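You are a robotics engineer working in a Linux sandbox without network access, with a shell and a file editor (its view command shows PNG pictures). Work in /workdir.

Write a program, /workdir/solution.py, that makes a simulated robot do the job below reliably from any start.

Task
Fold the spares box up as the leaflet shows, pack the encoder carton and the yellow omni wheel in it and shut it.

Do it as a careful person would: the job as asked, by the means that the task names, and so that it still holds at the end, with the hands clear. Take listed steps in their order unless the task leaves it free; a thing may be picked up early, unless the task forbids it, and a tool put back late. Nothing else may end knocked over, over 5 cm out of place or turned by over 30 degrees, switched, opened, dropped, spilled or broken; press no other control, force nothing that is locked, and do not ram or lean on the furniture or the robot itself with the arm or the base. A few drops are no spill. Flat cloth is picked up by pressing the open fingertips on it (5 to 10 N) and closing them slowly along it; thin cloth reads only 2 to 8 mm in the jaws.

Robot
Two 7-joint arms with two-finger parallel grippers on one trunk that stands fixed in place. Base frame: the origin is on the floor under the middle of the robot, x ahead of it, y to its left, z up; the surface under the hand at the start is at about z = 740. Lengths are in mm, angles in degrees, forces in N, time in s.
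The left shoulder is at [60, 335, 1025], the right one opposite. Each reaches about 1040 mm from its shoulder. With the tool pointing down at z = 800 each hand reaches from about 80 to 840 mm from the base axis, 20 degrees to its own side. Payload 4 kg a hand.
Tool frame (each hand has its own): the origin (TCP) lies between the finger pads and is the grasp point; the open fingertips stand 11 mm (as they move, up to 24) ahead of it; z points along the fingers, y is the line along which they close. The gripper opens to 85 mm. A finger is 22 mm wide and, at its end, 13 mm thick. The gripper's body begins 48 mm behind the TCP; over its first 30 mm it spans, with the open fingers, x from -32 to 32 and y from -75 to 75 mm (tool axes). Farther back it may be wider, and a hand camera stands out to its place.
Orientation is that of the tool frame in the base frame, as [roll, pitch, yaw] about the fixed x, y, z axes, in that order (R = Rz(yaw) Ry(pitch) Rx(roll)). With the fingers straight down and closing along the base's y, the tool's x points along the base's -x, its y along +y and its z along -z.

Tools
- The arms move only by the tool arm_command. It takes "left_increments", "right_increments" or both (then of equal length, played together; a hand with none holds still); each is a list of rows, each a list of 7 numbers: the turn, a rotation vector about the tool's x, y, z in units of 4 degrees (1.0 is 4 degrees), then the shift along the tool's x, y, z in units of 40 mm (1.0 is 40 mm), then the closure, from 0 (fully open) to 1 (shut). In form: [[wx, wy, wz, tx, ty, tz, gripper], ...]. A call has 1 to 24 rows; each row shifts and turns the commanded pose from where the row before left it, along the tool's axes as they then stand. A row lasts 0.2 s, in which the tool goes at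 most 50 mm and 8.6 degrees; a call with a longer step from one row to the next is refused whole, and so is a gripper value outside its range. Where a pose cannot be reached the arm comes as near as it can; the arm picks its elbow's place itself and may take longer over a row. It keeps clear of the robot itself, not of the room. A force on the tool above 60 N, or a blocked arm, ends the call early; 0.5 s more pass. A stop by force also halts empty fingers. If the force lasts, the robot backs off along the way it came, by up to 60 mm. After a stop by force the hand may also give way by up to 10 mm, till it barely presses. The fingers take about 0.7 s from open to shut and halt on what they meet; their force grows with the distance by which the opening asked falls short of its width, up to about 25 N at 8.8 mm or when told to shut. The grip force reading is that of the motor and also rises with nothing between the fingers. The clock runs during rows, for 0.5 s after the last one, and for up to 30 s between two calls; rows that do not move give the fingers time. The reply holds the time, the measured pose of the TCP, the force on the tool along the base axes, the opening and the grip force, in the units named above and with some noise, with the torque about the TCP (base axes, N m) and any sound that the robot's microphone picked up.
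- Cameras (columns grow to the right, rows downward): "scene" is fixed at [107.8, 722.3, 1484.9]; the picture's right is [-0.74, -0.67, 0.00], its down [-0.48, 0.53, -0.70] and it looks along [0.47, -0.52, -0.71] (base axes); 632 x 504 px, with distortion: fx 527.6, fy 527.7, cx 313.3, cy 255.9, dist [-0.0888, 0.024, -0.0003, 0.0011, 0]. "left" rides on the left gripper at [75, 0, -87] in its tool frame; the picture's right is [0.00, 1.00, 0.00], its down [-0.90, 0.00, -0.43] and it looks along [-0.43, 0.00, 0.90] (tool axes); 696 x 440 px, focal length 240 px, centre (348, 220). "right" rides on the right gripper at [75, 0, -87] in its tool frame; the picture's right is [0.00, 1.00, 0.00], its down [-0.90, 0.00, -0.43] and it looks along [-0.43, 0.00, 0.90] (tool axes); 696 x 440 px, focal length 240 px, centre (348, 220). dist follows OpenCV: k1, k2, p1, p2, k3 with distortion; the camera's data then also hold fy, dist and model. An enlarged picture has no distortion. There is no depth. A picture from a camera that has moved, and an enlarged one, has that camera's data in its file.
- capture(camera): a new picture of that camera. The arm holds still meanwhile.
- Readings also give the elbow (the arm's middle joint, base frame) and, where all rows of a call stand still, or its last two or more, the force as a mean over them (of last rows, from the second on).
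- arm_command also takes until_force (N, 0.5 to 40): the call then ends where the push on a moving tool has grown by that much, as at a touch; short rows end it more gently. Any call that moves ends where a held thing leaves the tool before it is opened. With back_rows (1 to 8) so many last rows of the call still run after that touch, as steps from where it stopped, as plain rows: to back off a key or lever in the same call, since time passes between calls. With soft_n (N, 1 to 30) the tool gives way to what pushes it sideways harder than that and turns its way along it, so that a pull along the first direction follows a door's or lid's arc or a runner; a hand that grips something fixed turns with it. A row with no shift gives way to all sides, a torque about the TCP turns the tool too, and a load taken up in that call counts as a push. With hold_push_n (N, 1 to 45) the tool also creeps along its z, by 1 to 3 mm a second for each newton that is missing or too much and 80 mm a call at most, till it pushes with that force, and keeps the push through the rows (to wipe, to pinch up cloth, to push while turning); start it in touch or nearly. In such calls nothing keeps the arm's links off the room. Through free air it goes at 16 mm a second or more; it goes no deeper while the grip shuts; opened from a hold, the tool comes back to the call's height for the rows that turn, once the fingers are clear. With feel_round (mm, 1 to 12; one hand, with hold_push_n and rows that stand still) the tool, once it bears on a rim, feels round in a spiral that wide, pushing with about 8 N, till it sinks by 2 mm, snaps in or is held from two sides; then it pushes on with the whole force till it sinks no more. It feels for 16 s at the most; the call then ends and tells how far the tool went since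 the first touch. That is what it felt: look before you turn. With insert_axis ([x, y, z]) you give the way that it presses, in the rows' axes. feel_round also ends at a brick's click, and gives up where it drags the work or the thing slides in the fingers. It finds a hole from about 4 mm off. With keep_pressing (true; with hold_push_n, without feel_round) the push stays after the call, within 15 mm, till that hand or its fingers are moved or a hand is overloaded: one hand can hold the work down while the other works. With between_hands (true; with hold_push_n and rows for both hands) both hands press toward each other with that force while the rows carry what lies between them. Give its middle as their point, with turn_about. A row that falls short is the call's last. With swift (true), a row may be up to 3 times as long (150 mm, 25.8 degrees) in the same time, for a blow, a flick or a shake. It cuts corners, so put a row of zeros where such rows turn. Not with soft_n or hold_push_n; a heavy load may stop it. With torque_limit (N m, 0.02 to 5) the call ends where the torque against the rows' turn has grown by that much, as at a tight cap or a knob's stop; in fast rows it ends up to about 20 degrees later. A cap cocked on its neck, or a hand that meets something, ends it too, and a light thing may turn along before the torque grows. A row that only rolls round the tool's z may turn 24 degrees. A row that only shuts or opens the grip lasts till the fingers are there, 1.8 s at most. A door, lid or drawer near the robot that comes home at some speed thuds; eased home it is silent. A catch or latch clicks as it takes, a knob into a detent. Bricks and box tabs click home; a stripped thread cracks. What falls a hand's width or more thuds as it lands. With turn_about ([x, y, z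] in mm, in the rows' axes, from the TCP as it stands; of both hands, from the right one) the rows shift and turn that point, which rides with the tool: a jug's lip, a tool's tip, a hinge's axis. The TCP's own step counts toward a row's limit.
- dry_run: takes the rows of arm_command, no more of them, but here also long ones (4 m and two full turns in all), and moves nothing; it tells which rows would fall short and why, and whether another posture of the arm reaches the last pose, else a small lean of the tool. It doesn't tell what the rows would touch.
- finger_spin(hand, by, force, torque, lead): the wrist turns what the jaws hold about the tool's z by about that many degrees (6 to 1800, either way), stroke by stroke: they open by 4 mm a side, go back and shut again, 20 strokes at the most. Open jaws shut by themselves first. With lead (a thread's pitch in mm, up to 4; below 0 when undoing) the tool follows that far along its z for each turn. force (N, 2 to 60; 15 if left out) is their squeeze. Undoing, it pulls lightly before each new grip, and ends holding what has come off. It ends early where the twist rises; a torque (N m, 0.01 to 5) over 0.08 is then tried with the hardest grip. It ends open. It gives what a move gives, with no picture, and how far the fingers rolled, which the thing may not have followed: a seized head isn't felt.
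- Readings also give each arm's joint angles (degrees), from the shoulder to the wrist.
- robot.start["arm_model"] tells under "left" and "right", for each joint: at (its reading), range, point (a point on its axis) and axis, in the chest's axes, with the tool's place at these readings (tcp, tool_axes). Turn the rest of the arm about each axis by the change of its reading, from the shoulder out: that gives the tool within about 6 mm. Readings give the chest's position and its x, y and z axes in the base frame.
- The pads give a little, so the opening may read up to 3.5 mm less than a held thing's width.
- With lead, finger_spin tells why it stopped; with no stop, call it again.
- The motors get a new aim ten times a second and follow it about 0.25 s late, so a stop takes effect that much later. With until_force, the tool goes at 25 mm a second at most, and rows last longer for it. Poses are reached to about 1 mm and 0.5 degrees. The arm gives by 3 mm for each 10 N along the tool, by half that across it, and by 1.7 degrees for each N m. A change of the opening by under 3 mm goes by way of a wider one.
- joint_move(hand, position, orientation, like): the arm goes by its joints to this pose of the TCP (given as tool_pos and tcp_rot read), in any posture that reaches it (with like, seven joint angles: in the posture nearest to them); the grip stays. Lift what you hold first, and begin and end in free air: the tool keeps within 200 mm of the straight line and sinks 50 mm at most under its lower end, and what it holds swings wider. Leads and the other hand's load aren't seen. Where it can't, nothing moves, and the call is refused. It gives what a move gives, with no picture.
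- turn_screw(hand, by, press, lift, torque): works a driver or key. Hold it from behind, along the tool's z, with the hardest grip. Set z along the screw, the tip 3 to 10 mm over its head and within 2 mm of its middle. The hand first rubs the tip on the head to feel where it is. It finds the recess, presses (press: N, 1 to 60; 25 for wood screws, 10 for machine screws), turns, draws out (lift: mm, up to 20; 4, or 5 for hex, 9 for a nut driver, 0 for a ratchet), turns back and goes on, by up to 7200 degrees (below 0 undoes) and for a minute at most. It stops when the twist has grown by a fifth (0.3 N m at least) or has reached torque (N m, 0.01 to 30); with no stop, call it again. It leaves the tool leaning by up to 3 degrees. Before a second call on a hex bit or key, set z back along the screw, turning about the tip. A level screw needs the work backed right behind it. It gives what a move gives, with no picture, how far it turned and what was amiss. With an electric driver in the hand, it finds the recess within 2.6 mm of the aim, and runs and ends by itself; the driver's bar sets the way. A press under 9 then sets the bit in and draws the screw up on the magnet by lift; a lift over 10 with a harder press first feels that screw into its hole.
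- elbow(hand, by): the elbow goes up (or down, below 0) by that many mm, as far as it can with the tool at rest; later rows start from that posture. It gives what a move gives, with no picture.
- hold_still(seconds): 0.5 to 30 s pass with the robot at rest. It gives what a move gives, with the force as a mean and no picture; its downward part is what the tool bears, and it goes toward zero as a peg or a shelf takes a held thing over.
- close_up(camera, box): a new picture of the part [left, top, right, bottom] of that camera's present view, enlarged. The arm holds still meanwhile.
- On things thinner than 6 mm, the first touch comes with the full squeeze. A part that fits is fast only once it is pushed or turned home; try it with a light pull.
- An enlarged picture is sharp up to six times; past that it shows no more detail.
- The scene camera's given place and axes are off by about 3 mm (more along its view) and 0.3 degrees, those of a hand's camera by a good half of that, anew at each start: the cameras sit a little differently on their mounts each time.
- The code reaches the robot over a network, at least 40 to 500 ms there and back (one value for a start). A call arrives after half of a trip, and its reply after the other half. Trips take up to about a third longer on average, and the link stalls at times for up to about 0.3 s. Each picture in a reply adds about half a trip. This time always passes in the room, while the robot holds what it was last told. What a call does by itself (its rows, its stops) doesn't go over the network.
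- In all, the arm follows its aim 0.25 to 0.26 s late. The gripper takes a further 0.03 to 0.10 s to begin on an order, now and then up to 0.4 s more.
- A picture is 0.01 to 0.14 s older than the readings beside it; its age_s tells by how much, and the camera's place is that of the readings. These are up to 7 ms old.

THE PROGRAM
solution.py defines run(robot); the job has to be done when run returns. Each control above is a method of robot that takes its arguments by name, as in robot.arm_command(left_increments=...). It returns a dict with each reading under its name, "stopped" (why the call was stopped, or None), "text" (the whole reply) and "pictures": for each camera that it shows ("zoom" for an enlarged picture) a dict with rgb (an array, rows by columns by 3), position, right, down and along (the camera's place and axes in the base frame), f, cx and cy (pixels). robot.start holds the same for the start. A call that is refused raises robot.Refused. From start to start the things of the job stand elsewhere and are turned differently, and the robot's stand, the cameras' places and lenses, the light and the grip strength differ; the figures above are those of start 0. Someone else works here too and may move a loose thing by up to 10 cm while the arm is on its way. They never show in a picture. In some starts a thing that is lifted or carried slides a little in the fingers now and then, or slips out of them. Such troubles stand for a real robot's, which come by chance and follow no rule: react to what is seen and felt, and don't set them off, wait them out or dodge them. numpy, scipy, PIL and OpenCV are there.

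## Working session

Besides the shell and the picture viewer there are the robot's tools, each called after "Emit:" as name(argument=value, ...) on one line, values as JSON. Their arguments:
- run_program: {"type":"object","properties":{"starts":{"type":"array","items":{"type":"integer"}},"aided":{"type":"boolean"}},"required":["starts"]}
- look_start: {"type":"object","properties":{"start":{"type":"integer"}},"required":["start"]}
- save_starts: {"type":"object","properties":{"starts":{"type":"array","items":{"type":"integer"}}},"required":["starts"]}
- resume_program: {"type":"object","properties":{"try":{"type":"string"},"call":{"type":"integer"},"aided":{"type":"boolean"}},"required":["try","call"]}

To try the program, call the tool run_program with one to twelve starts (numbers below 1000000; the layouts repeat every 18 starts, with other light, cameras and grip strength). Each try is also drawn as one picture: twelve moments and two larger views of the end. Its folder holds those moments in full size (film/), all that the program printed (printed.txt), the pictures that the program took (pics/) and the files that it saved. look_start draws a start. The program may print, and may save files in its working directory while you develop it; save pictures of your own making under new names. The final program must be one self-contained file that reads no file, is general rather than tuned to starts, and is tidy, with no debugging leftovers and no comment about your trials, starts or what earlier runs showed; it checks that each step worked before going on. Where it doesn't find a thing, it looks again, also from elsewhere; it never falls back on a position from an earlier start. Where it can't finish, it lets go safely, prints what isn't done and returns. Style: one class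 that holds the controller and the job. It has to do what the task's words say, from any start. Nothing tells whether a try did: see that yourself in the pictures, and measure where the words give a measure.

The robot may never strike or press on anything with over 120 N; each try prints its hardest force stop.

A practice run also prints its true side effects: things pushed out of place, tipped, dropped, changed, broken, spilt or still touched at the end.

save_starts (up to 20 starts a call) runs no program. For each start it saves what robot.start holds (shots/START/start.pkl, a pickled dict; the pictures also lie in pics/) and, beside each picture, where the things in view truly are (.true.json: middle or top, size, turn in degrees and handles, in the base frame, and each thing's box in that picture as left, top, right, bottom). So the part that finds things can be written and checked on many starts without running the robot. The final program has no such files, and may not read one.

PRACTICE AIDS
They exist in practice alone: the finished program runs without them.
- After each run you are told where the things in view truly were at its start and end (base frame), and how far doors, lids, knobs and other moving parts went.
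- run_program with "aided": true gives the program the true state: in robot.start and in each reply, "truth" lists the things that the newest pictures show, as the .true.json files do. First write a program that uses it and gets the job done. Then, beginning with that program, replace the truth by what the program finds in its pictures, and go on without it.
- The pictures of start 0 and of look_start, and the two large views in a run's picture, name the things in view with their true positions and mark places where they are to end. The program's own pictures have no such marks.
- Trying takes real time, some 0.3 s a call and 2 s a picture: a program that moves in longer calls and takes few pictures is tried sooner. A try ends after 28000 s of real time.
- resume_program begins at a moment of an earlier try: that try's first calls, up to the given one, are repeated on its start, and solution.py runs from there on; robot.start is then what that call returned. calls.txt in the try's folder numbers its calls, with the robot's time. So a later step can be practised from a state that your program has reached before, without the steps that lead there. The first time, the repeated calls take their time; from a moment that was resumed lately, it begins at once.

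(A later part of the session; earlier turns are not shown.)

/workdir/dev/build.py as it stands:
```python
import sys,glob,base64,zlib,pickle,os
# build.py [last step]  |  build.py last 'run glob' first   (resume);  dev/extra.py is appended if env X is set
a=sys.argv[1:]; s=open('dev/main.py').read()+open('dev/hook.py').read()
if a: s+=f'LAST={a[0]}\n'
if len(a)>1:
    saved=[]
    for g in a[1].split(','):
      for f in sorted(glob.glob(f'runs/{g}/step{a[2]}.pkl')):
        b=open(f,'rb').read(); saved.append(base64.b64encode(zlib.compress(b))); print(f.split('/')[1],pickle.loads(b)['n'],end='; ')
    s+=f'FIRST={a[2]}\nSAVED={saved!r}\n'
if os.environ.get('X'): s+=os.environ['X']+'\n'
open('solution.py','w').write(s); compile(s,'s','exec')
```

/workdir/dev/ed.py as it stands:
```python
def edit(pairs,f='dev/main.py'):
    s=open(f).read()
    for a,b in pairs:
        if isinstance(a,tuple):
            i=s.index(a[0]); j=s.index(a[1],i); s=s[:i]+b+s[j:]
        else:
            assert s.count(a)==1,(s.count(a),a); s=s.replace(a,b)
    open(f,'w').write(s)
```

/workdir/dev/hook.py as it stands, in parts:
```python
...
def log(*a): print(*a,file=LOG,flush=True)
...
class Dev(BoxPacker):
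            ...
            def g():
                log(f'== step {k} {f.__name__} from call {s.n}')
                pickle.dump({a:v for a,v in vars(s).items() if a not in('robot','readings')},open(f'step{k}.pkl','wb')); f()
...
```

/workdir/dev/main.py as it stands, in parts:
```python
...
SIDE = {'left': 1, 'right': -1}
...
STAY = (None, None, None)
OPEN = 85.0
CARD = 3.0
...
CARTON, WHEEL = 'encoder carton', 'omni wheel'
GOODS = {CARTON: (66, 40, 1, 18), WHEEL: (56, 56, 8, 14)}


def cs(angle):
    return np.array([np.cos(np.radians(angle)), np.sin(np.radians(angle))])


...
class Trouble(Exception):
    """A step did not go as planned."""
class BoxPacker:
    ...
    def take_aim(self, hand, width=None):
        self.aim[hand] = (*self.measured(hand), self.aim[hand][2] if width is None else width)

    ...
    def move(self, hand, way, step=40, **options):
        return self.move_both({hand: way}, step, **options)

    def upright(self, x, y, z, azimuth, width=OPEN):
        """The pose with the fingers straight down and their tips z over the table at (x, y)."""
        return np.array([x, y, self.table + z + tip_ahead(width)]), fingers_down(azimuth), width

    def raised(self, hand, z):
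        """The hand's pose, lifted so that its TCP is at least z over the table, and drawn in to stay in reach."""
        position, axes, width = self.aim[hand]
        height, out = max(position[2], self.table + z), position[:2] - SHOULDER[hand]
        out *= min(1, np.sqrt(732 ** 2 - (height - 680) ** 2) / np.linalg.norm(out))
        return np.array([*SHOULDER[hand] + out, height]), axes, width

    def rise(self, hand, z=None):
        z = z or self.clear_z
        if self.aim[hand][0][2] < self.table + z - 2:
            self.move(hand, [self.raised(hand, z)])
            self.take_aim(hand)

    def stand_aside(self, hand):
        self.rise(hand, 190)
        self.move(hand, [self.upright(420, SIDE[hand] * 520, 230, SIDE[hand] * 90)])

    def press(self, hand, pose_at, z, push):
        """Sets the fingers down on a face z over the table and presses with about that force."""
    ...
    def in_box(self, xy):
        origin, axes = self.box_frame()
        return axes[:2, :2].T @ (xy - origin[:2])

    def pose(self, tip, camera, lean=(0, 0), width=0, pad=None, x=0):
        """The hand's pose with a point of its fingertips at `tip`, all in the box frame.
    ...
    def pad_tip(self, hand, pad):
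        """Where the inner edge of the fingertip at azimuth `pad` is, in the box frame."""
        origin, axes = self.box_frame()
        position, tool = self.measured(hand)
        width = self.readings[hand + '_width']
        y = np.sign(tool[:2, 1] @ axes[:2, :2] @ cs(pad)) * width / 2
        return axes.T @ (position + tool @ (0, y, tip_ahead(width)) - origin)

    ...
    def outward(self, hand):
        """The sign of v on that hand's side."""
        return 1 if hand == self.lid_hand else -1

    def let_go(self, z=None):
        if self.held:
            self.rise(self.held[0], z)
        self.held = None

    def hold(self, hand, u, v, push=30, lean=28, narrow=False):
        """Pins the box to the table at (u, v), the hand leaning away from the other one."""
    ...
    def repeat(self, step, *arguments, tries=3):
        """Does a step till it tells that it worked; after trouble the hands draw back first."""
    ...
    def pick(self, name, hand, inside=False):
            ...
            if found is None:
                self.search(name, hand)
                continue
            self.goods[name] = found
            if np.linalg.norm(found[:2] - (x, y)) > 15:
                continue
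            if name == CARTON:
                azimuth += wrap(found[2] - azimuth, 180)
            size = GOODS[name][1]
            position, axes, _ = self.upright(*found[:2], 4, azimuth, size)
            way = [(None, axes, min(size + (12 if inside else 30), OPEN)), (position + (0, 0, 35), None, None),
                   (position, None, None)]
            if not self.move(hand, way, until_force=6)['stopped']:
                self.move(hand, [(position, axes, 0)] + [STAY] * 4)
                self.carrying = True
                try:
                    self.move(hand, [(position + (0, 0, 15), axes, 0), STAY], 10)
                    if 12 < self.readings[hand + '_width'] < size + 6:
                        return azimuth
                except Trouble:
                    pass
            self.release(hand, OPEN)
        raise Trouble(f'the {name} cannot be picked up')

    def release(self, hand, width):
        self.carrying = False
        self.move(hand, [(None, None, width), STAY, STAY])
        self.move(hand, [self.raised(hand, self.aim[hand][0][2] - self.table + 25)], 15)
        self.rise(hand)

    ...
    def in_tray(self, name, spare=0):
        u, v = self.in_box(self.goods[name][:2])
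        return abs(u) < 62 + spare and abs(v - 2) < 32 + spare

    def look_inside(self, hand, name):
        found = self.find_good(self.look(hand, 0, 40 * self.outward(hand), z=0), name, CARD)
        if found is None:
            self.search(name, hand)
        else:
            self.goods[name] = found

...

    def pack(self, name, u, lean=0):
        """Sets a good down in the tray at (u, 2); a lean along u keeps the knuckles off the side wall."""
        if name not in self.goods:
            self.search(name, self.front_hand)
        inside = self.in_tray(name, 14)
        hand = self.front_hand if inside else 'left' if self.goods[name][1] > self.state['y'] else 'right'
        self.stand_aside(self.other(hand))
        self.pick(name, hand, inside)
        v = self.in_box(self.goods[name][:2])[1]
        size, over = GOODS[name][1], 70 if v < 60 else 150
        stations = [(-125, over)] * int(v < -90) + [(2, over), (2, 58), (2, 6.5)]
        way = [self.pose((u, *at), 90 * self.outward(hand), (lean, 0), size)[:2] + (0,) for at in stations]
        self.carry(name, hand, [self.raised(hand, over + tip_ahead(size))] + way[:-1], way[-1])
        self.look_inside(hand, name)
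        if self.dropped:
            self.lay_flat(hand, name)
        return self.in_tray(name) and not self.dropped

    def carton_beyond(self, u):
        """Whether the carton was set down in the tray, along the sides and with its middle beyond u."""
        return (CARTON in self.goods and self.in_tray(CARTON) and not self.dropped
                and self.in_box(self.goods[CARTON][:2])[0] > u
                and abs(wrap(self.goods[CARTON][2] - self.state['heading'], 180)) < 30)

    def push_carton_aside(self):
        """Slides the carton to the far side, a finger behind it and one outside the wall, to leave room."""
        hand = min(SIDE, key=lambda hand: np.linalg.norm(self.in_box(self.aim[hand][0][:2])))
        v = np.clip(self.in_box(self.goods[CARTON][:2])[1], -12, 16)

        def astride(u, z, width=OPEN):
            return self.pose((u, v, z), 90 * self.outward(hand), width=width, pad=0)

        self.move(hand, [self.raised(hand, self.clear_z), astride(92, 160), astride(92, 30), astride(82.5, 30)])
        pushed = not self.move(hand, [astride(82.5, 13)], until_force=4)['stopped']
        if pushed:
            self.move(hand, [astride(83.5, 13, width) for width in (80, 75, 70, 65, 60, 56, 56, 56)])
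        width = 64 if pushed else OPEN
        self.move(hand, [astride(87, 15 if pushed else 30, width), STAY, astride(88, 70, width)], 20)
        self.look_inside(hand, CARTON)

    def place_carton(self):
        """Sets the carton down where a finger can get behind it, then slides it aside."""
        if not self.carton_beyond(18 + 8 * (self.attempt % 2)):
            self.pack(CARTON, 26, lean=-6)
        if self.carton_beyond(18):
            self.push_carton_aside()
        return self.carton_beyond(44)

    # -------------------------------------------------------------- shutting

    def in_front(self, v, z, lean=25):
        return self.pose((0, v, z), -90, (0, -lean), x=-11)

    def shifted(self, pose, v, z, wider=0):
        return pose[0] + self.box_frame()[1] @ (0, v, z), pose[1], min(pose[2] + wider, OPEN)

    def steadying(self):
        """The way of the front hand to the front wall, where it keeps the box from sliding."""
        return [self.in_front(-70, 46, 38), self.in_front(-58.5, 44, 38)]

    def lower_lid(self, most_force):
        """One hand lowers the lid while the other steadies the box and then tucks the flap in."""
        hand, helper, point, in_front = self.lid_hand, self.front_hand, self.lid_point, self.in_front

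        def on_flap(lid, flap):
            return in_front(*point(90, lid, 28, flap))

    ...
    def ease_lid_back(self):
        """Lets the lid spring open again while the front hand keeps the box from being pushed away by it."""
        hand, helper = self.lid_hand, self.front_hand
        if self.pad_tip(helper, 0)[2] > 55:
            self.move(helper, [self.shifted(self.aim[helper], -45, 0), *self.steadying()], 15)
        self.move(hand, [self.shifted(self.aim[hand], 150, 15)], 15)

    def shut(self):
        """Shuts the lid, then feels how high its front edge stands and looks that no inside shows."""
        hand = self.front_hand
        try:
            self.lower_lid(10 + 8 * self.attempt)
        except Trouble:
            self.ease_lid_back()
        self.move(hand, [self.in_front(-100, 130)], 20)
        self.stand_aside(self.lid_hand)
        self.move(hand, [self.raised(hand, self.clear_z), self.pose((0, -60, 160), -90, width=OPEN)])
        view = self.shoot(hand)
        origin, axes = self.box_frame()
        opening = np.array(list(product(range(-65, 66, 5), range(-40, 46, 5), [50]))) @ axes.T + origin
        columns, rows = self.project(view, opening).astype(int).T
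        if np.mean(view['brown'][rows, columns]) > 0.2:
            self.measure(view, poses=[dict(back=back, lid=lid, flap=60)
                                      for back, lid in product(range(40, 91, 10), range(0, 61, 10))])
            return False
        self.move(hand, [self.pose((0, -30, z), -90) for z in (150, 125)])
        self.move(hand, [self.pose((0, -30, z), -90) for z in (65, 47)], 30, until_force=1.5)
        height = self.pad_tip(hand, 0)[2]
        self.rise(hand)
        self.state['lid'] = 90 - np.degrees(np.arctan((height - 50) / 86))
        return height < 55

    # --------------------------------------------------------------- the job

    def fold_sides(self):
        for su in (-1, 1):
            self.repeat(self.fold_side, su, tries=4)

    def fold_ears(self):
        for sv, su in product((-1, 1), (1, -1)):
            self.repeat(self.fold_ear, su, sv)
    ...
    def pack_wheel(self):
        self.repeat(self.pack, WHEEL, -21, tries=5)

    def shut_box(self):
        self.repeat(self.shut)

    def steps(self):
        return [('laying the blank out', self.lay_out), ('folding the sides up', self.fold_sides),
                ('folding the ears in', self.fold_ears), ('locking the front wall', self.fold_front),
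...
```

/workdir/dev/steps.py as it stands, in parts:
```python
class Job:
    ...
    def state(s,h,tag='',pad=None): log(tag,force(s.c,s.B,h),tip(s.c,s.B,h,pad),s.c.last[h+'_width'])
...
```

```bash
cd /workdir && cp dev/main.py dev/main_072.py && cat > /tmp/e.py <<'E'
import sys; sys.path.insert(0,'dev')
from ed import edit
edit([
("GOODS = {CARTON: (66, 40, 1, 18), WHEEL: (56, 56, 8, 14)}\n",
"""GOODS = {CARTON: (66, 40, 1, 18), WHEEL: (56, 56, 8, 14)}
# the u at which a good is set down in the tray, and the u at which it stays
SET_AT, STAYS_AT = {CARTON: 26, WHEEL: -21}, {CARTON: 49, WHEEL: -21}
"""),
("""            size = GOODS[name][1]
            position, axes, _ = self.upright(*found[:2], 4, azimuth, size)
            way = [(None, axes, min(size + (12 if inside else 30), OPEN)), (position + (0, 0, 35), None, None),
                   (position, None, None)]
""","""            size = GOODS[name][1]
            opening = min(size + (12 if inside else 30), OPEN)
            position, axes, _ = self.upright(*found[:2], 4, azimuth, size)
            way = [(None, axes, opening), (position + (0, 0, 35), None, None), (position, None, None)]
"""),
("""            self.release(hand, OPEN)
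        raise Trouble(f'the {name} cannot be picked up')
""","""            self.release(hand, opening)
            if inside:
                self.nudge(name, hand, SET_AT[name])
        raise Trouble(f'the {name} cannot be picked up')
"""),
("""    def pack(self, name, u, lean=0):
        \"\"\"Sets a good down in the tray at (u, 2); a lean along u keeps the knuckles off the side wall.\"\"\"
""","""    def nudge(self, name, hand, u):
        \"\"\"Slides a good that lies in the tray to (u, 2), under lightly pressing fingertips.\"\"\"
        at = self.in_box(self.goods[name][:2])
        start = np.clip(at, (-58, -16), (58, 18))
        end = start + (u, 2) - at
        self.move(hand, [self.raised(hand, self.clear_z)] + [self.pose((*start, z), 0) for z in (150, 65)])
        if self.move(hand, [self.pose((*start, z), 0) for z in (28, 24, 21, 18, 15)], until_force=2)['stopped']:
            self.move(hand, [STAY, STAY, self.pose((*end, self.pad_tip(hand, 0)[2]), 0), STAY], 4, hold_push_n=3)
            self.take_aim(hand)
        self.rise(hand)

    def pack(self, name, lean=0):
        \"\"\"Sets a good down in the tray; a lean along u keeps the knuckles off the side wall.\"\"\"
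"""),
("""        way = [self.pose((u, *at), 90 * self.outward(hand), (lean, 0), size)[:2] + (0,) for at in stations]
""","""        way = [self.pose((SET_AT[name], *at), 90 * self.outward(hand), (lean, 0), size)[:2] + (0,) for at in stations]
"""),
("self.pack(CARTON, 26, lean=-6)","self.pack(CARTON, lean=-6)"),
("self.repeat(self.pack, WHEEL, -21, tries=5)","self.repeat(self.pack, WHEEL, tries=5)"),
("""        return self.carton_beyond(44)
""","""        return self.carton_beyond(44)

    def clear_of_walls(self, name):
        \"\"\"Whether a good leaves room for the lid's wings and flap, which go down along the walls.\"\"\"
        (u, v), (length, width) = self.in_box(self.goods[name][:2]), GOODS[name][:2]
        c, s = abs(cs((self.goods[name][2] - self.state['heading']) * (name == CARTON)))
        return abs(u) + (width * c + length * s) / 2 < 74 and v - (length * c + width * s) / 2 > -41

    def arrange(self, name):
        \"\"\"Checks that a good is still in the tray, and slides it off a wall that it has come too near.\"\"\"
        hand = self.nearer_hand()
        self.look_inside(hand, name)
        if not self.in_tray(name, 14):
            self.pack(name)
        elif self.clear_of_walls(name):
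            return True
        else:
            self.nudge(name, hand, STAYS_AT[name] - 3 * self.attempt * (name == CARTON))
        return False
"""),
("""    def push_carton_aside(self):
        \"\"\"Slides the carton to the far side, a finger behind it and one outside the wall, to leave room.\"\"\"
        hand = min(SIDE, key=lambda hand: np.linalg.norm(self.in_box(self.aim[hand][0][:2])))
""","""    def nearer_hand(self):
        return min(SIDE, key=lambda hand: np.linalg.norm(self.in_box(self.aim[hand][0][:2])))

    def push_carton_aside(self):
        \"\"\"Slides the carton to the far side, a finger behind it and one outside the wall, to leave room.\"\"\"
        hand = self.nearer_hand()
"""),
("""        self.move(hand, [self.shifted(self.aim[hand], 150, 15)], 15)
""","""        self.move(hand, [self.shifted(self.aim[hand], v, z, 8) for v, z in ((0, 0), (4, 15), (150, 20))], 15)
"""),
(("        self.move(hand, [self.pose((0, -30, z), -90) for z in (150, 125)])","    # --------------------------------------------------------------- the job"),
"""        # the fingertips cover both the front wall's top and the lid's edge, so they always meet one of them
        self.move(hand, [self.pose((0, -42, z), -90) for z in (150, 125)])
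        self.move(hand, [self.pose((0, -42, z), -90) for z in (62, 57, 54, 51, 48, 45, 42)], 30, until_force=1.5)
        height = self.pad_tip(hand, 0)[2]
        self.rise(hand)
        if height < 44:
            raise Trouble('the box is no longer where it was')
        self.state['lid'] = 90 - np.degrees(np.arctan((height - 50) / 100))
        return height < 55

"""),
("""    def shut_box(self):
        self.repeat(self.shut)
""","""    def shut_box(self):
        for name in GOODS:
            self.repeat(self.arrange, name, tries=5)
        self.repeat(self.shut)
"""),
])
E
python3 /tmp/e.py; cat > dev/x_nudge.py <<'E'
def _sb(s):
    h=s.nearer_hand()
    s.look_inside(h,CARTON); s.nudge(CARTON,h,61); s.look_inside(h,CARTON); log('SHOVED carton')
    s.look_inside(h,WHEEL); g=s.goods[WHEEL]; g[:2]+=0
    at=s.in_box(g[:2]); s.move(h,[s.raised(h,175)]+[s.pose((*at,z),0) for z in (150,65)])
    s.move(h,[s.pose((*at,z),0) for z in (28,24,21,18,15)],until_force=2); log('wheel top',s.pad_tip(h,0))
    s.move(h,[STAY,STAY,s.pose((-50,-17,s.pad_tip(h,0)[2]),0),STAY],4,hold_push_n=3); s.take_aim(h); s.rise(h); s.look_inside(h,WHEEL); log('SHOVED wheel')
    BoxPacker.shut_box(s)
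_sb.__name__='shut_box'
Dev.shut_box=_sb
E
X="$(cat dev/x_nudge.py)" python3 dev/build.py; awk 'length>120' dev/main.py
```

```text
(no output)
```

Emit:
run_program(starts=[69,79,75], aided=true)

```text
start 69: the program ran to its end; ended at 639 s after 274 calls; force stops 0; side effects: none; picture: runs/073_start69/film.png
truly, at the start (base frame, mm): spares box middle [464.0, -99.0, 741.0], turned 180.0 degrees; encoder carton middle [416.0, 211.0, 749.0], turned 123.0 degrees; spares box inside top [464.0, -101.0, 743.0], turned 180.0 degrees; yellow omni wheel middle [292.0, -497.0, 748.0], turned 161.0 degrees; spares box inner wall middle [464.0, 34.0, 741.0], turned to 0.0 degrees (shut 90.0, open 0.0); spares box wall top middle [464.0, 8.0, 741.0], turned to -0.0 degrees (shut 90.0, open 0.0); spares box left front ear middle [569.0, -17.0, 741.0], turned to -0.0 degrees (shut 90.0, open 0.0); spares box front wall middle [464.0, -19.0, 741.0], turned to -0.0 degrees (shut 90.0, open 0.0); spares box left side middle [569.0, -99.0, 741.0], turned to -0.0 degrees (shut 90.0, open 0.0); spares box right front ear middle [359.0, -17.0, 741.0], turned to -0.0 degrees (shut 90.0, open 0.0); leaflet middle [787.0, -97.0, 873.0], turned -88.0 degrees; spares box right side middle [359.0, -99.0, 741.0], turned to -0.0 degrees (shut 90.0, open 0.0); spares box left back ear middle [569.0, -179.0, 741.0], turned to 0.0 degrees (shut 90.0, open 0.0); spares box back wall middle [464.0, -179.0, 741.0], turned to -0.0 degrees (shut 90.0, open 0.0); spares box right back ear middle [359.0, -179.0, 741.0], turned to 0.0 degrees (shut 90.0, open 0.0); spares box left lid wing middle [558.0, -257.0, 741.0], turned to 0.0 degrees (shut 90.0, open 0.0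)
truly, at the end (base frame, mm): orange ball middle [456.0, -405.0, 765.0], turned 106.0 degrees; ball dish middle [456.0, -405.0, 749.0], turned -77.0 degrees
truly, parts that move: spares box inner wall turns from 90 (shut) to 0 (open) degrees: 0 at the start, 0 to 109.1 on the way, 97.1 at the end; spares box wall top turns from 90 (shut) to 0 (open) degrees: -0 at the start, -0 to 102 on the way, 82 at the end; spares box left front ear turns from 90 (shut) to 0 (open) degrees: -0 at the start, -27.9 to 154.7 on the way, 89.6 at the end; spares box front wall turns from 90 (shut) to 0 (open) degrees: -0 at the start, -0.1 to 90.6 on the way, 89.4 at the end; spares box left side turns from 90 (shut) to 0 (open) degrees: -0 at the start, -0 to 146.2 on the way, 89.4 at the end; spares box right front ear turns from 90 (shut) to 0 (open) degrees: -0 at the start, -37.5 to 160.4 on the way, 89.6 at the end; spares box right side turns from 90 (shut) to 0 (open) degrees: -0 at the start, -0 to 149 on the way, 89.7 at the end; spares box left back ear turns from 90 (shut) to 0 (open) degrees: 0 at the start, -27.9 to 153.9 on the way, 89.4 at the end
The box is folded, packed and shut.

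start 79: the program ran to its end; ended at 656 s after 314 calls; force stops 0; side effects: none; picture: runs/073_start79/film.png
truly, at the start (base frame, mm): spares box middle [656.0, 59.0, 741.0], turned 56.0 degrees; encoder carton middle [481.0, 332.0, 749.0], turned -78.0 degrees; spares box inside top [654.0, 59.0, 743.0], turned 56.0 degrees; yellow omni wheel middle [442.0, -59.0, 748.0], turned -113.0 degrees; spares box lid flap middle [468.0, 185.0, 741.0], turned to 0.0 degrees (shut 90.0, open 0.0); spares box right lid wing middle [577.0, 225.0, 741.0], turned to 0.0 degrees (shut 90.0, open 0.0); spares box left back ear middle [531.0, 16.0, 741.0], turned to 0.0 degrees (shut 90.0, open 0.0); spares box left side middle [597.0, -29.0, 741.0], turned to -0.0 degrees (shut 90.0, open 0.0); spares box lid middle [527.0, 145.0, 741.0], turned to -0.0 degrees (shut 90.0, open 0.0); spares box left lid wing middle [472.0, 69.0, 741.0], turned to 0.0 degrees (shut 90.0, open 0.0); orange ball middle [631.0, -234.0, 765.0], turned 126.0 degrees; spares box right back ear middle [648.0, 190.0, 741.0], turned to 0.0 degrees (shut 90.0, open 0.0); ball dish middle [631.0, -234.0, 749.0], turned -57.0 degrees; spares box left front ear middle [665.0, -75.0, 741.0], turned to -0.0 degrees (shut 90.0, open 0.0); spares box back wall middle [589.0, 103.0, 741.0], turned to -0.0 degrees (shut 90.0, open 0.0); spares box right side middle [714.0, 146.0, 741.0], turned to -0.0 degrees (shut 90.0, open 0.0)
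truly, at the end (base frame, mm): spares box middle [531.0, -24.0, 741.0], turned 1.0 degrees; orange ball middle [631.0, -234.0, 765.0], turned 126.0 degrees; ball dish middle [631.0, -234.0, 749.0], turned -57.0 degrees
truly, parts that move: spares box lid flap turns from 90 (shut) to 0 (open) degrees: 0 at the start, 0 to 108.6 on the way, 86.7 at the end; spares box right lid wing turns from 90 (shut) to 0 (open) degrees: 0 at the start, 0 to 166.1 on the way, 91.4 at the end; spares box left back ear turns from 90 (shut) to 0 (open) degrees: 0 at the start, -53.5 to 155.5 on the way, 89.4 at the end; spares box left side turns from 90 (shut) to 0 (open) degrees: -0 at the start, -0 to 153.2 on the way, 89.8 at the end; spares box lid turns from 90 (shut) to 0 (open) degrees: -0 at the start, -0.2 to 92.9 on the way, 92.9 at the end; spares box left lid wing turns from 90 (shut) to 0 (open) degrees: 0 at the start, 0 to 164.8 on the way, 95.4 at the end; spares box right back ear turns from 90 (shut) to 0 (open) degrees: 0 at the start, -24.9 to 156.3 on the way, 89.4 at the end; spares box left front ear turns from 90 (shut) to 0 (open) degrees: -0 at the start, -53.5 to 159.8 on the way, 89.6 at the end
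The box is folded, packed and shut.

start 75: the program ran to its end; ended at 594 s after 290 calls; force stops 0; side effects: none; picture: runs/073_start75/film.png
truly, at the start (base frame, mm): spares box middle [471.0, 153.0, 741.0], turned -178.0 degrees; encoder carton middle [464.0, 374.0, 749.0], turned -167.0 degrees; spares box inside top [471.0, 152.0, 743.0], turned -178.0 degrees; yellow omni wheel middle [336.0, -239.0, 748.0], turned 156.0 degrees; spares box right lid wing middle [381.0, -7.0, 741.0], turned to 0.0 degrees (shut 90.0, open 0.0); spares box inner wall middle [468.0, 287.0, 741.0], turned to 0.0 degrees (shut 90.0, open 0.0); spares box wall top middle [468.0, 260.0, 741.0], turned to -0.0 degrees (shut 90.0, open 0.0); leaflet middle [713.0, 240.0, 873.0], turned -85.0 degrees; spares box right back ear middle [368.0, 71.0, 741.0], turned to 0.0 degrees (shut 90.0, open 0.0); spares box front wall middle [469.0, 234.0, 741.0], turned to -0.0 degrees (shut 90.0, open 0.0); spares box lid middle [475.0, -2.0, 741.0], turned to -0.0 degrees (shut 90.0, open 0.0); spares box left front ear middle [574.0, 238.0, 741.0], turned to -0.0 degrees (shut 90.0, open 0.0); spares box lid flap middle [477.0, -72.0, 741.0], turned to 0.0 degrees (shut 90.0, open 0.0); spares box back wall middle [473.0, 73.0, 741.0], turned to -0.0 degrees (shut 90.0, open 0.0); spares box right side middle [366.0, 150.0, 741.0], turned to -0.0 degrees (shut 90.0, open 0.0); spares box right front ear middle [364.0, 233.0, 741.0], turned to -0.0 degrees (shut 90.0, open 0.0)
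truly, at the end (base frame, mm): leaflet middle [713.0, 240.0, 873.0], turned -85.0 degrees
truly, parts that move: spares box right lid wing turns from 90 (shut) to 0 (open) degrees: 0 at the start, 0 to 167.1 on the way, 96.8 at the end; spares box inner wall turns from 90 (shut) to 0 (open) degrees: 0 at the start, 0 to 108.6 on the way, 96.3 at the end; spares box wall top turns from 90 (shut) to 0 (open) degrees: -0 at the start, -0 to 103.9 on the way, 83 at the end; spares box right back ear turns from 90 (shut) to 0 (open) degrees: 0 at the start, -54.1 to 157.5 on the way, 89.4 at the end; spares box front wall turns from 90 (shut) to 0 (open) degrees: -0 at the start, -0.1 to 90.6 on the way, 89.4 at the end; spares box lid turns from 90 (shut) to 0 (open) degrees: -0 at the start, -0.2 to 93.2 on the way, 93.2 at the end; spares box left front ear turns from 90 (shut) to 0 (open) degrees: -0 at the start, -27.9 to 155.7 on the way, 89.6 at the end; spares box lid flap turns from 90 (shut) to 0 (open) degrees: 0 at the start, 0 to 110.3 on the way, 86.3 at the end
The box is folded, packed and shut.
```

```bash
cd /workdir; for s in 69 79 75; do echo "#### $s"; sed -n '/step 8/,$p' runs/073_start$s/log.txt | grep -v '!!' | sed -E 's/^([0-9]+) (encoder carton|omni wheel) \[[^]]*\] \(([^)]*)\)/\1 \2 \3/; s/look 0\.[0-9]+ //; s/ err .*//' | cut -c1-120 | tr '\n' ';'; echo; grep -E " (nudge|shut) " runs/073_start$s/forces.txt | awk '{$2="";$4="";print}' | tr '\n' ';' | sed 's/  */ /g'; echo; done
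```

```text
#### 69
== step 8 shut_box from call 223;225 522s [486.6 -41.7 269. ];225 encoder carton [537.0, -42.0, 752.0], 89.0 [50.9  0.2];231 536s [499.2 -45.  269.7];231 encoder carton [549.0, -45.0, 752.0], 90.0 [47.8  0.7];SHOVED carton;233 539s [499.3 -44.9 269.6];233 omni wheel [476.0, -48.0, 751.0], 175.0 [-22.8   3.7];wheel top [-23.3   5.   15.9];239 555s [490.1 -33.9 265.8];239 omni wheel [451.0, -27.0, 751.0], 178.0 [-39.5  -3.1];SHOVED wheel;241 558s [482.4 -26.9 267.8];241 encoder carton [524.0, -21.0, 752.0], 93.0 [41.3 -7.3];RETRY arrange ('encoder carton',) 1;247 571s [481.7 -29.6 270.8];247 encoder carton [532.0, -29.0, 752.0], 91.0 [50.3  0.6];249 574s [481.5 -29.  271.3];249 omni wheel [458.0, -33.0, 751.0], 177.0 [-23.2   3.8];269 shut True 90 {'back': 87.3, 'lid': 92.2, 'flap': 87.3};cpu 43.394582498;
226 nudge [-0.5 0.8 0.2] 0.0;227 nudge [ 0.1 -0.9 1.6] 0.0;228 nudge [-1. 0.1 4.1] 0.0;242 nudge [ 0.1 -0. 0.6] 0.1;243 nudge [-0.8 1.4 -0.1] 0.1;244 nudge [-1.5 -0.9 4. ] 0.1;262 shut [-0.5 -0.5 -0.5] 0.0;265 shut [ 0. -0.1 0.5] 85.4;267 shut [ 0.6 -0.4 -0.5] 0.1;268 shut [-0.1 0.1 1.7] 0.1;
#### 79
== step 8 shut_box from call 269;271 560s [548.    0.4  89.4];271 encoder carton [598.0, 4.0, 752.0], -91.0 [50.4  4.6];277 574s [559.3  -1.8  89.1];277 encoder carton [609.0, 2.0, 752.0], -91.0 [49.6  5.6];SHOVED carton;279 577s [559.3  -1.9  88.9];279 omni wheel [537.0, 4.0, 751.0], -114.0 [-21.8   5.8];wheel top [-21.5   5.6  15.9];285 591s [531.8 -20.3  90.9];285 omni wheel [510.0, -16.0, 751.0], -112.0 [-20.8   5.4];SHOVED wheel;287 598s [532.4 -20.9  91.2];287 encoder carton [582.0, -16.0, 752.0], -89.0 [49.9  4.7];289 600s [532.5 -20.8  91.1];289 omni wheel [510.0, -16.0, 751.0], -112.0 [-21.9   5.3];309 shut True 90 {'back': 87.3, 'lid': 92.9, 'flap':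 86.7};cpu 52.42331381;
272 nudge [0.3 0. 0. ] 0.0;273 nudge [-0.2 -0. 0.5] 0.0;274 nudge [-0.8 0.6 3. ] 0.0;302 shut [0.2 0.4 0.9] 0.0;305 shut [ 0. 0.8 -0.2] 85.0;307 shut [-0.2 0.7 0. ] 0.2;308 shut [-0.4 0.9 -0.4] 0.2;
#### 75
== step 8 shut_box from call 244;246 501s [441.8  16.9 266.7];246 encoder carton [490.0, 13.0, 752.0], -93.0 [50.3  1.7];252 514s [454.5  21.3 265.7];252 encoder carton [502.0, 15.0, 752.0], -95.0 [49.4  3.3];SHOVED carton;254 517s [454.1  20.3 265.3];254 omni wheel [433.0, 18.0, 751.0], 166.0 [-19.6   3.3];wheel top [-19.    2.9  16.2];260 529s [426.6  42.2 264.8];260 omni wheel [406.0, 39.0, 751.0], 165.0 [-18.4   4.5];SHOVED wheel;262 536s [427.3  41.9 264.6];262 encoder carton [474.0, 35.0, 752.0], -96.0 [49.8  2.9];264 538s [427.2  41.7 264.3];264 omni wheel [406.0, 39.0, 751.0], 165.0 [-19.3   3.8];285 shut True 91 {'back': 87.4, 'lid': 93.2, 'flap': 86.3};cpu 48.786559878;
247 nudge [-0.1 1.1 1.2] 0.2;248 nudge [-0.2 0.1 0.2] 0.2;249 nudge [-0.2 0.1 4. ] 0.2;278 shut [ 0.1 -0.3 0. ] 0.0;281 shut [-0.6 -0.7 0. ] 84.8;283 shut [ 0.4 -0.9 0.1] 0.0;284 shut [ 0.2 -0.3 0.2] 0.0;
```

```bash
cd /workdir && cat > /tmp/e.py <<'E'
import sys; sys.path.insert(0,'dev')
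from ed import edit
edit([
(("    def nudge(self, name, hand, u):","    def pack(self, name, lean=0):"),
'''    def nudge(self, name, u):
        """Slides a good that lies in the tray to (u, 2) under the fingertips, while the front wall is pinned."""
        hand, at = self.lid_hand, self.in_box(self.goods[name][:2])
        start = np.clip(at, (-58, -18), (58, 14))

        def over(spot, z):
            return self.pose((*spot, z), 0, (0, 8))

        self.hold(self.front_hand, 0, -52, push=12, lean=40, z=50)
        self.move(hand, [self.raised(hand, self.clear_z), over(start, 150), over(start, 65)])
        if self.move(hand, [over(start, z) for z in range(28, 12, -3)], until_force=2)['stopped']:
            end = over(start + (u, 2) - at, self.pad_tip(hand, 0)[2])
            self.move(hand, [STAY, STAY, end, STAY], 4, hold_push_n=3)
            self.take_aim(hand)
        self.stand_aside(hand)
        self.let_go()

'''),
("self.nudge(name, hand, SET_AT[name])","self.nudge(name, SET_AT[name])"),
("self.nudge(name, hand, STAYS_AT[name] - 3 * self.attempt * (name == CARTON))","self.nudge(name, STAYS_AT[name] - 2 * self.attempt * (name == CARTON))"),
("""    def hold(self, hand, u, v, push=30, lean=28, narrow=False):
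        \"\"\"Pins the box to the table at (u, v), the hand leaning away from the other one.\"\"\"""",
"""    def hold(self, hand, u, v, z=CARD, push=30, lean=28, narrow=False):
        \"\"\"Pins the box to the table at (u, v, z), the hand leaning away from the other one.\"\"\""""),
("self.press(hand, lambda z: self.pose((u, v, z + 4 * narrow), lean=(0, k * lean), **fingers), CARD, push)",
 "self.press(hand, lambda at: self.pose((u, v, at + 4 * narrow), lean=(0, k * lean), **fingers), z, push)"),
("self.hold(self.front_hand, 0, -52, push=12, lean=40, z=50)","self.hold(self.front_hand, 0, -52, 50, push=12, lean=40)"),
])
E
python3 /tmp/e.py; grep -n "self.hold(" dev/main.py; cat > dev/x_nudge.py <<'E'
def _sb(s):
    h=s.nearer_hand()
    s.look_inside(h,WHEEL); s.nudge(WHEEL,-46); s.look_inside(s.nearer_hand(),WHEEL); log('SHOVED wheel')
    s.repeat(s.pack,WHEEL,tries=5); log('REPACKED')
    s.look_inside(s.nearer_hand(),CARTON); s.nudge(CARTON,61); s.look_inside(s.nearer_hand(),CARTON); log('SHOVED carton')
    BoxPacker.shut_box(s)
_sb.__name__='shut_box'
Dev.shut_box=_sb
E
X="$(cat dev/x_nudge.py)" python3 dev/build.py; awk 'length>120' dev/main.py; cat > dev/n8.sh <<'E'
for d in runs/$1_start*; do echo "#### $d"; sed -n '/step 8/,$p' $d/log.txt | sed -E 's/^ +!! ([0-9]+) [0-9.]+ .(.{0,60}).*/!\1 \2/; s/^([0-9]+) (encoder carton|omni wheel) \[[^]]*\] \(([^)]*)\)/\1 \2/; s/look 0\.[0-9]+ //; s/ err .*//; s/stopped in row . .(left|right) hand.: the force on the.*//' | cut -c1-120 | tr '\n' ';'; echo; grep -E " (nudge|shut) " $d/forces.txt | awk '{$2="";$4="";print}' | tr '\n' ';' | sed 's/  */ /g'; echo; done
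E
```

```text
762:        self.hold(self.lid_hand, 0, 34, push=35, lean=42, narrow=True)
832:        self.hold(self.lid_hand, -15 * su, 26)
851:        self.hold(self.other(hand), 0, -100 if sv > 0 else 48, push=15)
984:        self.hold(self.front_hand, -15 * su, 111)
992:        self.hold(self.front_hand, 0, 115, lean=35)
1013:        self.hold(self.front_hand, 0, 22, push=15, lean=35)
1152:        self.hold(self.front_hand, 0, -52, 50, push=12, lean=40)
```

Emit:
run_program(starts=[69,79,75], aided=true)

```text
start 69: the program ran to its end; ended at 539 s after 240 calls; force stops 0; side effects: none; picture: runs/074_start69/film.png
truly, at the start (base frame, mm): spares box middle [464.0, -99.0, 741.0], turned 180.0 degrees; encoder carton middle [416.0, 211.0, 749.0], turned 123.0 degrees; spares box inside top [464.0, -101.0, 743.0], turned 180.0 degrees; yellow omni wheel middle [292.0, -497.0, 748.0], turned 161.0 degrees; spares box inner wall middle [464.0, 34.0, 741.0], turned to 0.0 degrees (shut 90.0, open 0.0); spares box wall top middle [464.0, 8.0, 741.0], turned to -0.0 degrees (shut 90.0, open 0.0); spares box left front ear middle [569.0, -17.0, 741.0], turned to -0.0 degrees (shut 90.0, open 0.0); spares box front wall middle [464.0, -19.0, 741.0], turned to -0.0 degrees (shut 90.0, open 0.0); spares box left side middle [569.0, -99.0, 741.0], turned to -0.0 degrees (shut 90.0, open 0.0); spares box right front ear middle [359.0, -17.0, 741.0], turned to -0.0 degrees (shut 90.0, open 0.0); leaflet middle [787.0, -97.0, 873.0], turned -88.0 degrees; spares box right side middle [359.0, -99.0, 741.0], turned to -0.0 degrees (shut 90.0, open 0.0); spares box left back ear middle [569.0, -179.0, 741.0], turned to 0.0 degrees (shut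 90.0, open 0.0); spares box back wall middle [464.0, -179.0, 741.0], turned to -0.0 degrees (shut 90.0, open 0.0); spares box right back ear middle [359.0, -179.0, 741.0], turned to 0.0 degrees (shut 90.0, open 0.0); spares box left lid wing middle [558.0, -257.0, 741.0], turned to 0.0 degrees (shut 90.0, open 0.0)
truly, at the end (base frame, mm): spares box middle [483.0, -28.0, 741.0], turned 179.0 degrees; encoder carton middle [533.0, -30.0, 752.0], turned 89.0 degrees; spares box inside top [483.0, -30.0, 743.0], turned 179.0 degrees; yellow omni wheel middle [461.0, -31.0, 751.0], turned 175.0 degrees; orange ball middle [456.0, -405.0, 765.0], turned 106.0 degrees; ball dish middle [456.0, -405.0, 749.0], turned -77.0 degrees; spares box lid flap middle [478.0, -221.0, 831.0], turned to 47.1 degrees (shut 90.0, open 0.0); spares box right lid wing middle [404.0, -164.0, 804.0], turned to 96.9 degrees (shut 90.0, open 0.0); spares box lid middle [479.0, -171.0, 788.0], turned to 0.0 degrees (shut 90.0, open 0.0); spares box left lid wing middle [555.0, -168.0, 804.0], turned to 93.1 degrees (shut 90.0, open 0.0)
truly, parts that move: spares box inner wall turns from 90 (shut) to 0 (open) degrees: 0 at the start, 0 to 109.5 on the way, 95.1 at the end; spares box wall top turns from 90 (shut) to 0 (open) degrees: -0 at the start, -0 to 102 on the way, 83.9 at the end; spares box left front ear turns from 90 (shut) to 0 (open) degrees: -0 at the start, -27.9 to 156.7 on the way, 89.6 at the end; spares box front wall turns from 90 (shut) to 0 (open) degrees: -0 at the start, -0.1 to 90.5 on the way, 89.4 at the end; spares box left side turns from 90 (shut) to 0 (open) degrees: -0 at the start, -0 to 146.6 on the way, 89.3 at the end; spares box right front ear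 turns from 90 (shut) to 0 (open) degrees: -0 at the start, -45.1 to 159.9 on the way, 89.6 at the end; spares box right side turns from 90 (shut) to 0 (open) degrees: -0 at the start, -0 to 150.9 on the way, 89.5 at the end; spares box left back ear turns from 90 (shut) to 0 (open) degrees: 0 at the start, -27.9 to 154.4 on the way, 84.4 at the end
Stopped: the fingers found nothing to press on. Not done: shutting the box.

start 79: the program ran to its end; ended at 826 s after 411 calls; force stops 0; side effects: none; picture: runs/074_start79/film.png
truly, at the start (base frame, mm): spares box middle [656.0, 59.0, 741.0], turned 56.0 degrees; encoder carton middle [481.0, 332.0, 749.0], turned -78.0 degrees; spares box inside top [654.0, 59.0, 743.0], turned 56.0 degrees; yellow omni wheel middle [442.0, -59.0, 748.0], turned -113.0 degrees; spares box lid flap middle [468.0, 185.0, 741.0], turned to 0.0 degrees (shut 90.0, open 0.0); spares box right lid wing middle [577.0, 225.0, 741.0], turned to 0.0 degrees (shut 90.0, open 0.0); spares box left back ear middle [531.0, 16.0, 741.0], turned to 0.0 degrees (shut 90.0, open 0.0); spares box left side middle [597.0, -29.0, 741.0], turned to -0.0 degrees (shut 90.0, open 0.0); spares box lid middle [527.0, 145.0, 741.0], turned to -0.0 degrees (shut 90.0, open 0.0); spares box left lid wing middle [472.0, 69.0, 741.0], turned to 0.0 degrees (shut 90.0, open 0.0); orange ball middle [631.0, -234.0, 765.0], turned 126.0 degrees; spares box right back ear middle [648.0, 190.0, 741.0], turned to 0.0 degrees (shut 90.0, open 0.0); ball dish middle [631.0, -234.0, 749.0], turned -57.0 degrees; spares box left front ear middle [665.0, -75.0, 741.0], turned to -0.0 degrees (shut 90.0, open 0.0); spares box back wall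 middle [589.0, 103.0, 741.0], turned to -0.0 degrees (shut 90.0, open 0.0); spares box right side middle [714.0, 146.0, 741.0], turned to -0.0 degrees (shut 90.0, open 0.0)
truly, at the end (base frame, mm): spares box middle [521.0, -29.0, 741.0], turned -4.0 degrees; orange ball middle [631.0, -234.0, 765.0], turned 126.0 degrees; ball dish middle [631.0, -234.0, 749.0], turned -57.0 degrees
truly, parts that move: spares box lid flap turns from 90 (shut) to 0 (open) degrees: 0 at the start, 0 to 112.4 on the way, 86.6 at the end; spares box right lid wing turns from 90 (shut) to 0 (open) degrees: 0 at the start, 0 to 167.2 on the way, 91.9 at the end; spares box left back ear turns from 90 (shut) to 0 (open) degrees: 0 at the start, -45.6 to 154.5 on the way, 89.4 at the end; spares box left side turns from 90 (shut) to 0 (open) degrees: -0 at the start, -0.1 to 151.1 on the way, 89.2 at the end; spares box lid turns from 90 (shut) to 0 (open) degrees: -0 at the start, -2.1 to 93 on the way, 93 at the end; spares box left lid wing turns from 90 (shut) to 0 (open) degrees: 0 at the start, 0 to 165.1 on the way, 95.7 at the end; spares box right back ear turns from 90 (shut) to 0 (open) degrees: 0 at the start, -25 to 154 on the way, 89.4 at the end; spares box left front ear turns from 90 (shut) to 0 (open) degrees: -0 at the start, -45.7 to 157.9 on the way, 89.6 at the end
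The box is folded, packed and shut.

start 75: the program ran to its end; ended at 730 s after 377 calls; force stops 0; side effects: none; picture: runs/074_start75/film.png
truly, at the start (base frame, mm): spares box middle [471.0, 153.0, 741.0], turned -178.0 degrees; encoder carton middle [464.0, 374.0, 749.0], turned -167.0 degrees; spares box inside top [471.0, 152.0, 743.0], turned -178.0 degrees; yellow omni wheel middle [336.0, -239.0, 748.0], turned 156.0 degrees; spares box right lid wing middle [381.0, -7.0, 741.0], turned to 0.0 degrees (shut 90.0, open 0.0); spares box inner wall middle [468.0, 287.0, 741.0], turned to 0.0 degrees (shut 90.0, open 0.0); spares box wall top middle [468.0, 260.0, 741.0], turned to -0.0 degrees (shut 90.0, open 0.0); leaflet middle [713.0, 240.0, 873.0], turned -85.0 degrees; spares box right back ear middle [368.0, 71.0, 741.0], turned to 0.0 degrees (shut 90.0, open 0.0); spares box front wall middle [469.0, 234.0, 741.0], turned to -0.0 degrees (shut 90.0, open 0.0); spares box lid middle [475.0, -2.0, 741.0], turned to -0.0 degrees (shut 90.0, open 0.0); spares box left front ear middle [574.0, 238.0, 741.0], turned to -0.0 degrees (shut 90.0, open 0.0); spares box lid flap middle [477.0, -72.0, 741.0], turned to 0.0 degrees (shut 90.0, open 0.0); spares box back wall middle [473.0, 73.0, 741.0], turned to -0.0 degrees (shut 90.0, open 0.0); spares box right side middle [366.0, 150.0, 741.0], turned to -0.0 degrees (shut 90.0, open 0.0); spares box right front ear middle [364.0, 233.0, 741.0], turned to -0.0 degrees (shut 90.0, open 0.0)
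truly, at the end (base frame, mm): spares box middle [389.0, 31.0, 741.0], turned -174.0 degrees; encoder carton middle [448.0, 36.0, 752.0], turned -84.0 degrees; spares box inside top [389.0, 29.0, 743.0], turned -174.0 degrees; yellow omni wheel middle [372.0, 25.0, 751.0], turned -179.0 degrees; spares box lid flap middle [408.0, -162.0, 831.0], turned to 47.4 degrees (shut 90.0, open 0.0); leaflet middle [713.0, 240.0, 873.0], turned -85.0 degrees
truly, parts that move: spares box right lid wing turns from 90 (shut) to 0 (open) degrees: 0 at the start, 0 to 166.6 on the way, 96.6 at the end; spares box inner wall turns from 90 (shut) to 0 (open) degrees: 0 at the start, 0 to 109.3 on the way, 89.5 at the end; spares box wall top turns from 90 (shut) to 0 (open) degrees: -0 at the start, -0 to 105 on the way, 89.7 at the end; spares box right back ear turns from 90 (shut) to 0 (open) degrees: 0 at the start, -59.5 to 155.3 on the way, 84.3 at the end; spares box front wall turns from 90 (shut) to 0 (open) degrees: -0 at the start, -0.1 to 90.6 on the way, 89.4 at the end; spares box lid turns from 90 (shut) to 0 (open) degrees: -0 at the start, -0.2 to 15.1 on the way, -0.1 at the end; spares box left front ear turns from 90 (shut) to 0 (open) degrees: -0 at the start, -27.9 to 157.7 on the way, 89.6 at the end; spares box lid flap turns from 90 (shut) to 0 (open) degrees: 0 at the start, 0 to 97.7 on the way, 47.4 at the end
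Stopped: the fingers found nothing to press on. Not done: shutting the box.
```

```bash
cd /workdir && sh dev/n8.sh 074
```

```text
#### runs/074_start69
== step 8 shut_box from call 226;228 518s [483.  -42.7 268.6];228 omni wheel [-22.2   1.8];cpu 35.307057039;

#### runs/074_start75
== step 8 shut_box from call 265;267 537s [438.5   1.8 265.2];267 omni wheel [-20.2   2. ];!272 ";279 564s [438.4   1.9 265.4];279 omni wheel [-42.7   3.3];SHOVED wheel;282 567s [438.5   1.8 265.3];282 omni wheel [-42.3   3.1];!284 ";TROUBLE 292 pack the fingers found nothing to press on;297 589s [438.2   8.  265.7];RETRY pack ('omni wheel',) 1;300 592s [438.4   9.5 265.7];300 omni wheel [-42.5   2.3];!302 ";TROUBLE 310 pack the fingers found nothing to press on;315 613s [437.8  19.5 266.1];RETRY pack ('omni wheel',) 2;318 616s [437.8  20.6 266.2];318 omni wheel [-42.5   2.9];!320 ";!328 ";335 649s [391.   24.  275.5];335 omni wheel [10.9  4.8];!337 ";!345 ";352 689s [391.4  22.9 275.6];352 omni wheel [-16.2   2.3];!358 ";363 709s [390.9  22.3 275.6];363 omni wheel [-17.5   3.6];REPACKED;365 711s [390.6  22.5 275.6];365 encoder carton [60.   0.1];cpu 50.526556633;
271 nudge [-0.2 0.5 0.3] 0.1 hold 12;272 nudge [0.4 0.3 0.4] 0.1 hold 1;274 nudge [-1. -0.5 2.6] 0.1 hold 12;327 nudge [ 0.4 -0. -1.2] 0.0 hold 10;328 nudge [ 0.8 -0.7 0.5] 0.0 hold 1;330 nudge [-2.5 0.7 3. ] 0.0 hold 11;344 nudge [-0.7 -0.6 0.2] 0.0 hold 12;345 nudge [-0.7 0.4 0.8] 0.0 hold 3;347 nudge [ 1.8 -0.1 1.7] 0.0 hold 17;
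#### runs/074_start79
== step 8 shut_box from call 255;257 538s [555.6  -8.5  90.3];257 omni wheel [-22.1   3.7];!264 ";271 568s [556.4  -7.8  90.3];271 omni wheel [-42.1   1.9];SHOVED wheel;274 572s [556.4  -7.9  90.2];274 omni wheel [-42.9   2.4];!276 ";TROUBLE 284 pack the fingers found nothing to press on;289 593s [555.2 -15.7  90.4];RETRY pack ('omni wheel',) 1;292 596s [555.4 -16.   90.4];292 omni wheel [-42.9   1.8];!294 ";!302 ";309 629s [518.7 -12.   85. ];309 omni wheel [-28.   -5.1];!315 ";320 650s [521.5 -10.7  85.2];320 omni wheel [-23.2   1.4];REPACKED;322 653s [521.5 -10.4  85.2];322 encoder carton [57.1  0.9];!327 ";334 678s [521.5  -9.8  85.2];334 encoder carton [60.4 -0.4];SHOVED carton;336 680s [521.7  -9.4  85.3];336 encoder carton [60.4 -0.5];TROUBLE 341 arrange the fingers found nothing to press on;346 694s [520.6 -20.   85.8];RETRY arrange ('encoder carton',) 1;348 696s [520.5 -20.3  85.7];348 encoder carton [60.6 -0.3];!352 ";RETRY arrange ('encoder carton',) 2;359 720s [521.  -20.8  85.8];359 encoder carton [54.2  0.4];TROUBLE 364 arrange the fingers found nothing to press on;369 735s [519.5 -27.2  85.8];RETRY arrange ('encoder carton',) 3;371 737s [519.8 -28.7  85.8];371 encoder carton [54.  -0.7];!376 ";RETRY arrange ('encoder carton',) 4;383 764s [520.1 -27.5  85.8];383 encoder carton [49.8 -0.6];385 766s [520.2 -27.3  85.8];385 omni wheel [-22.9   0.1];!405 ";406 shut True 90 {'back': 87.3, 'lid': 93.0, 'flap': 86.6};cpu 54.303022462;
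263 nudge [-0.1 0.7 0.3] 0.0 hold 12;264 nudge [0.5 0.9 1. ] 0.0 hold 2;266 nudge [ 1.4 -0.2 2.4] 0.0 hold 12;301 nudge [ 0.2 -0.2 -0.3] 0.0 hold 12;302 nudge [-0.2 0.2 1.2] 0.0 hold 1;304 nudge [-0. -0.5 0.4] 0.0 hold 11;326 nudge [-0.4 -0.1 0.5] 0.3 hold 12;327 nudge [-0.1 -0.3 -0.1] 0.3 hold 3;329 nudge [-1. -0.7 2.3] 0.3 hold 12;351 nudge [-0.9 -0.3 -0.9] 0.1 hold 10;352 nudge [0. 0.7 1.5] 0.1 hold 3;354 nudge [1.6 0.3 3.1] 0.1 hold 10;375 nudge [-0.3 -0.7 0.2] 0.0 hold 11;376 nudge [0.1 1.1 0.4] 0.0 hold 2;378 nudge [ 2.1 -0.3 2.1] 0.0 hold 11;399 shut [-0.7 -1.1 -0.1] 0.2;402 shut [0.7 0.1 0.4] 85.2;404 shut [0.7 0.3 0.5] 0.0;405 shut [ 0.6 -0.7 0.4] 0.0;
```

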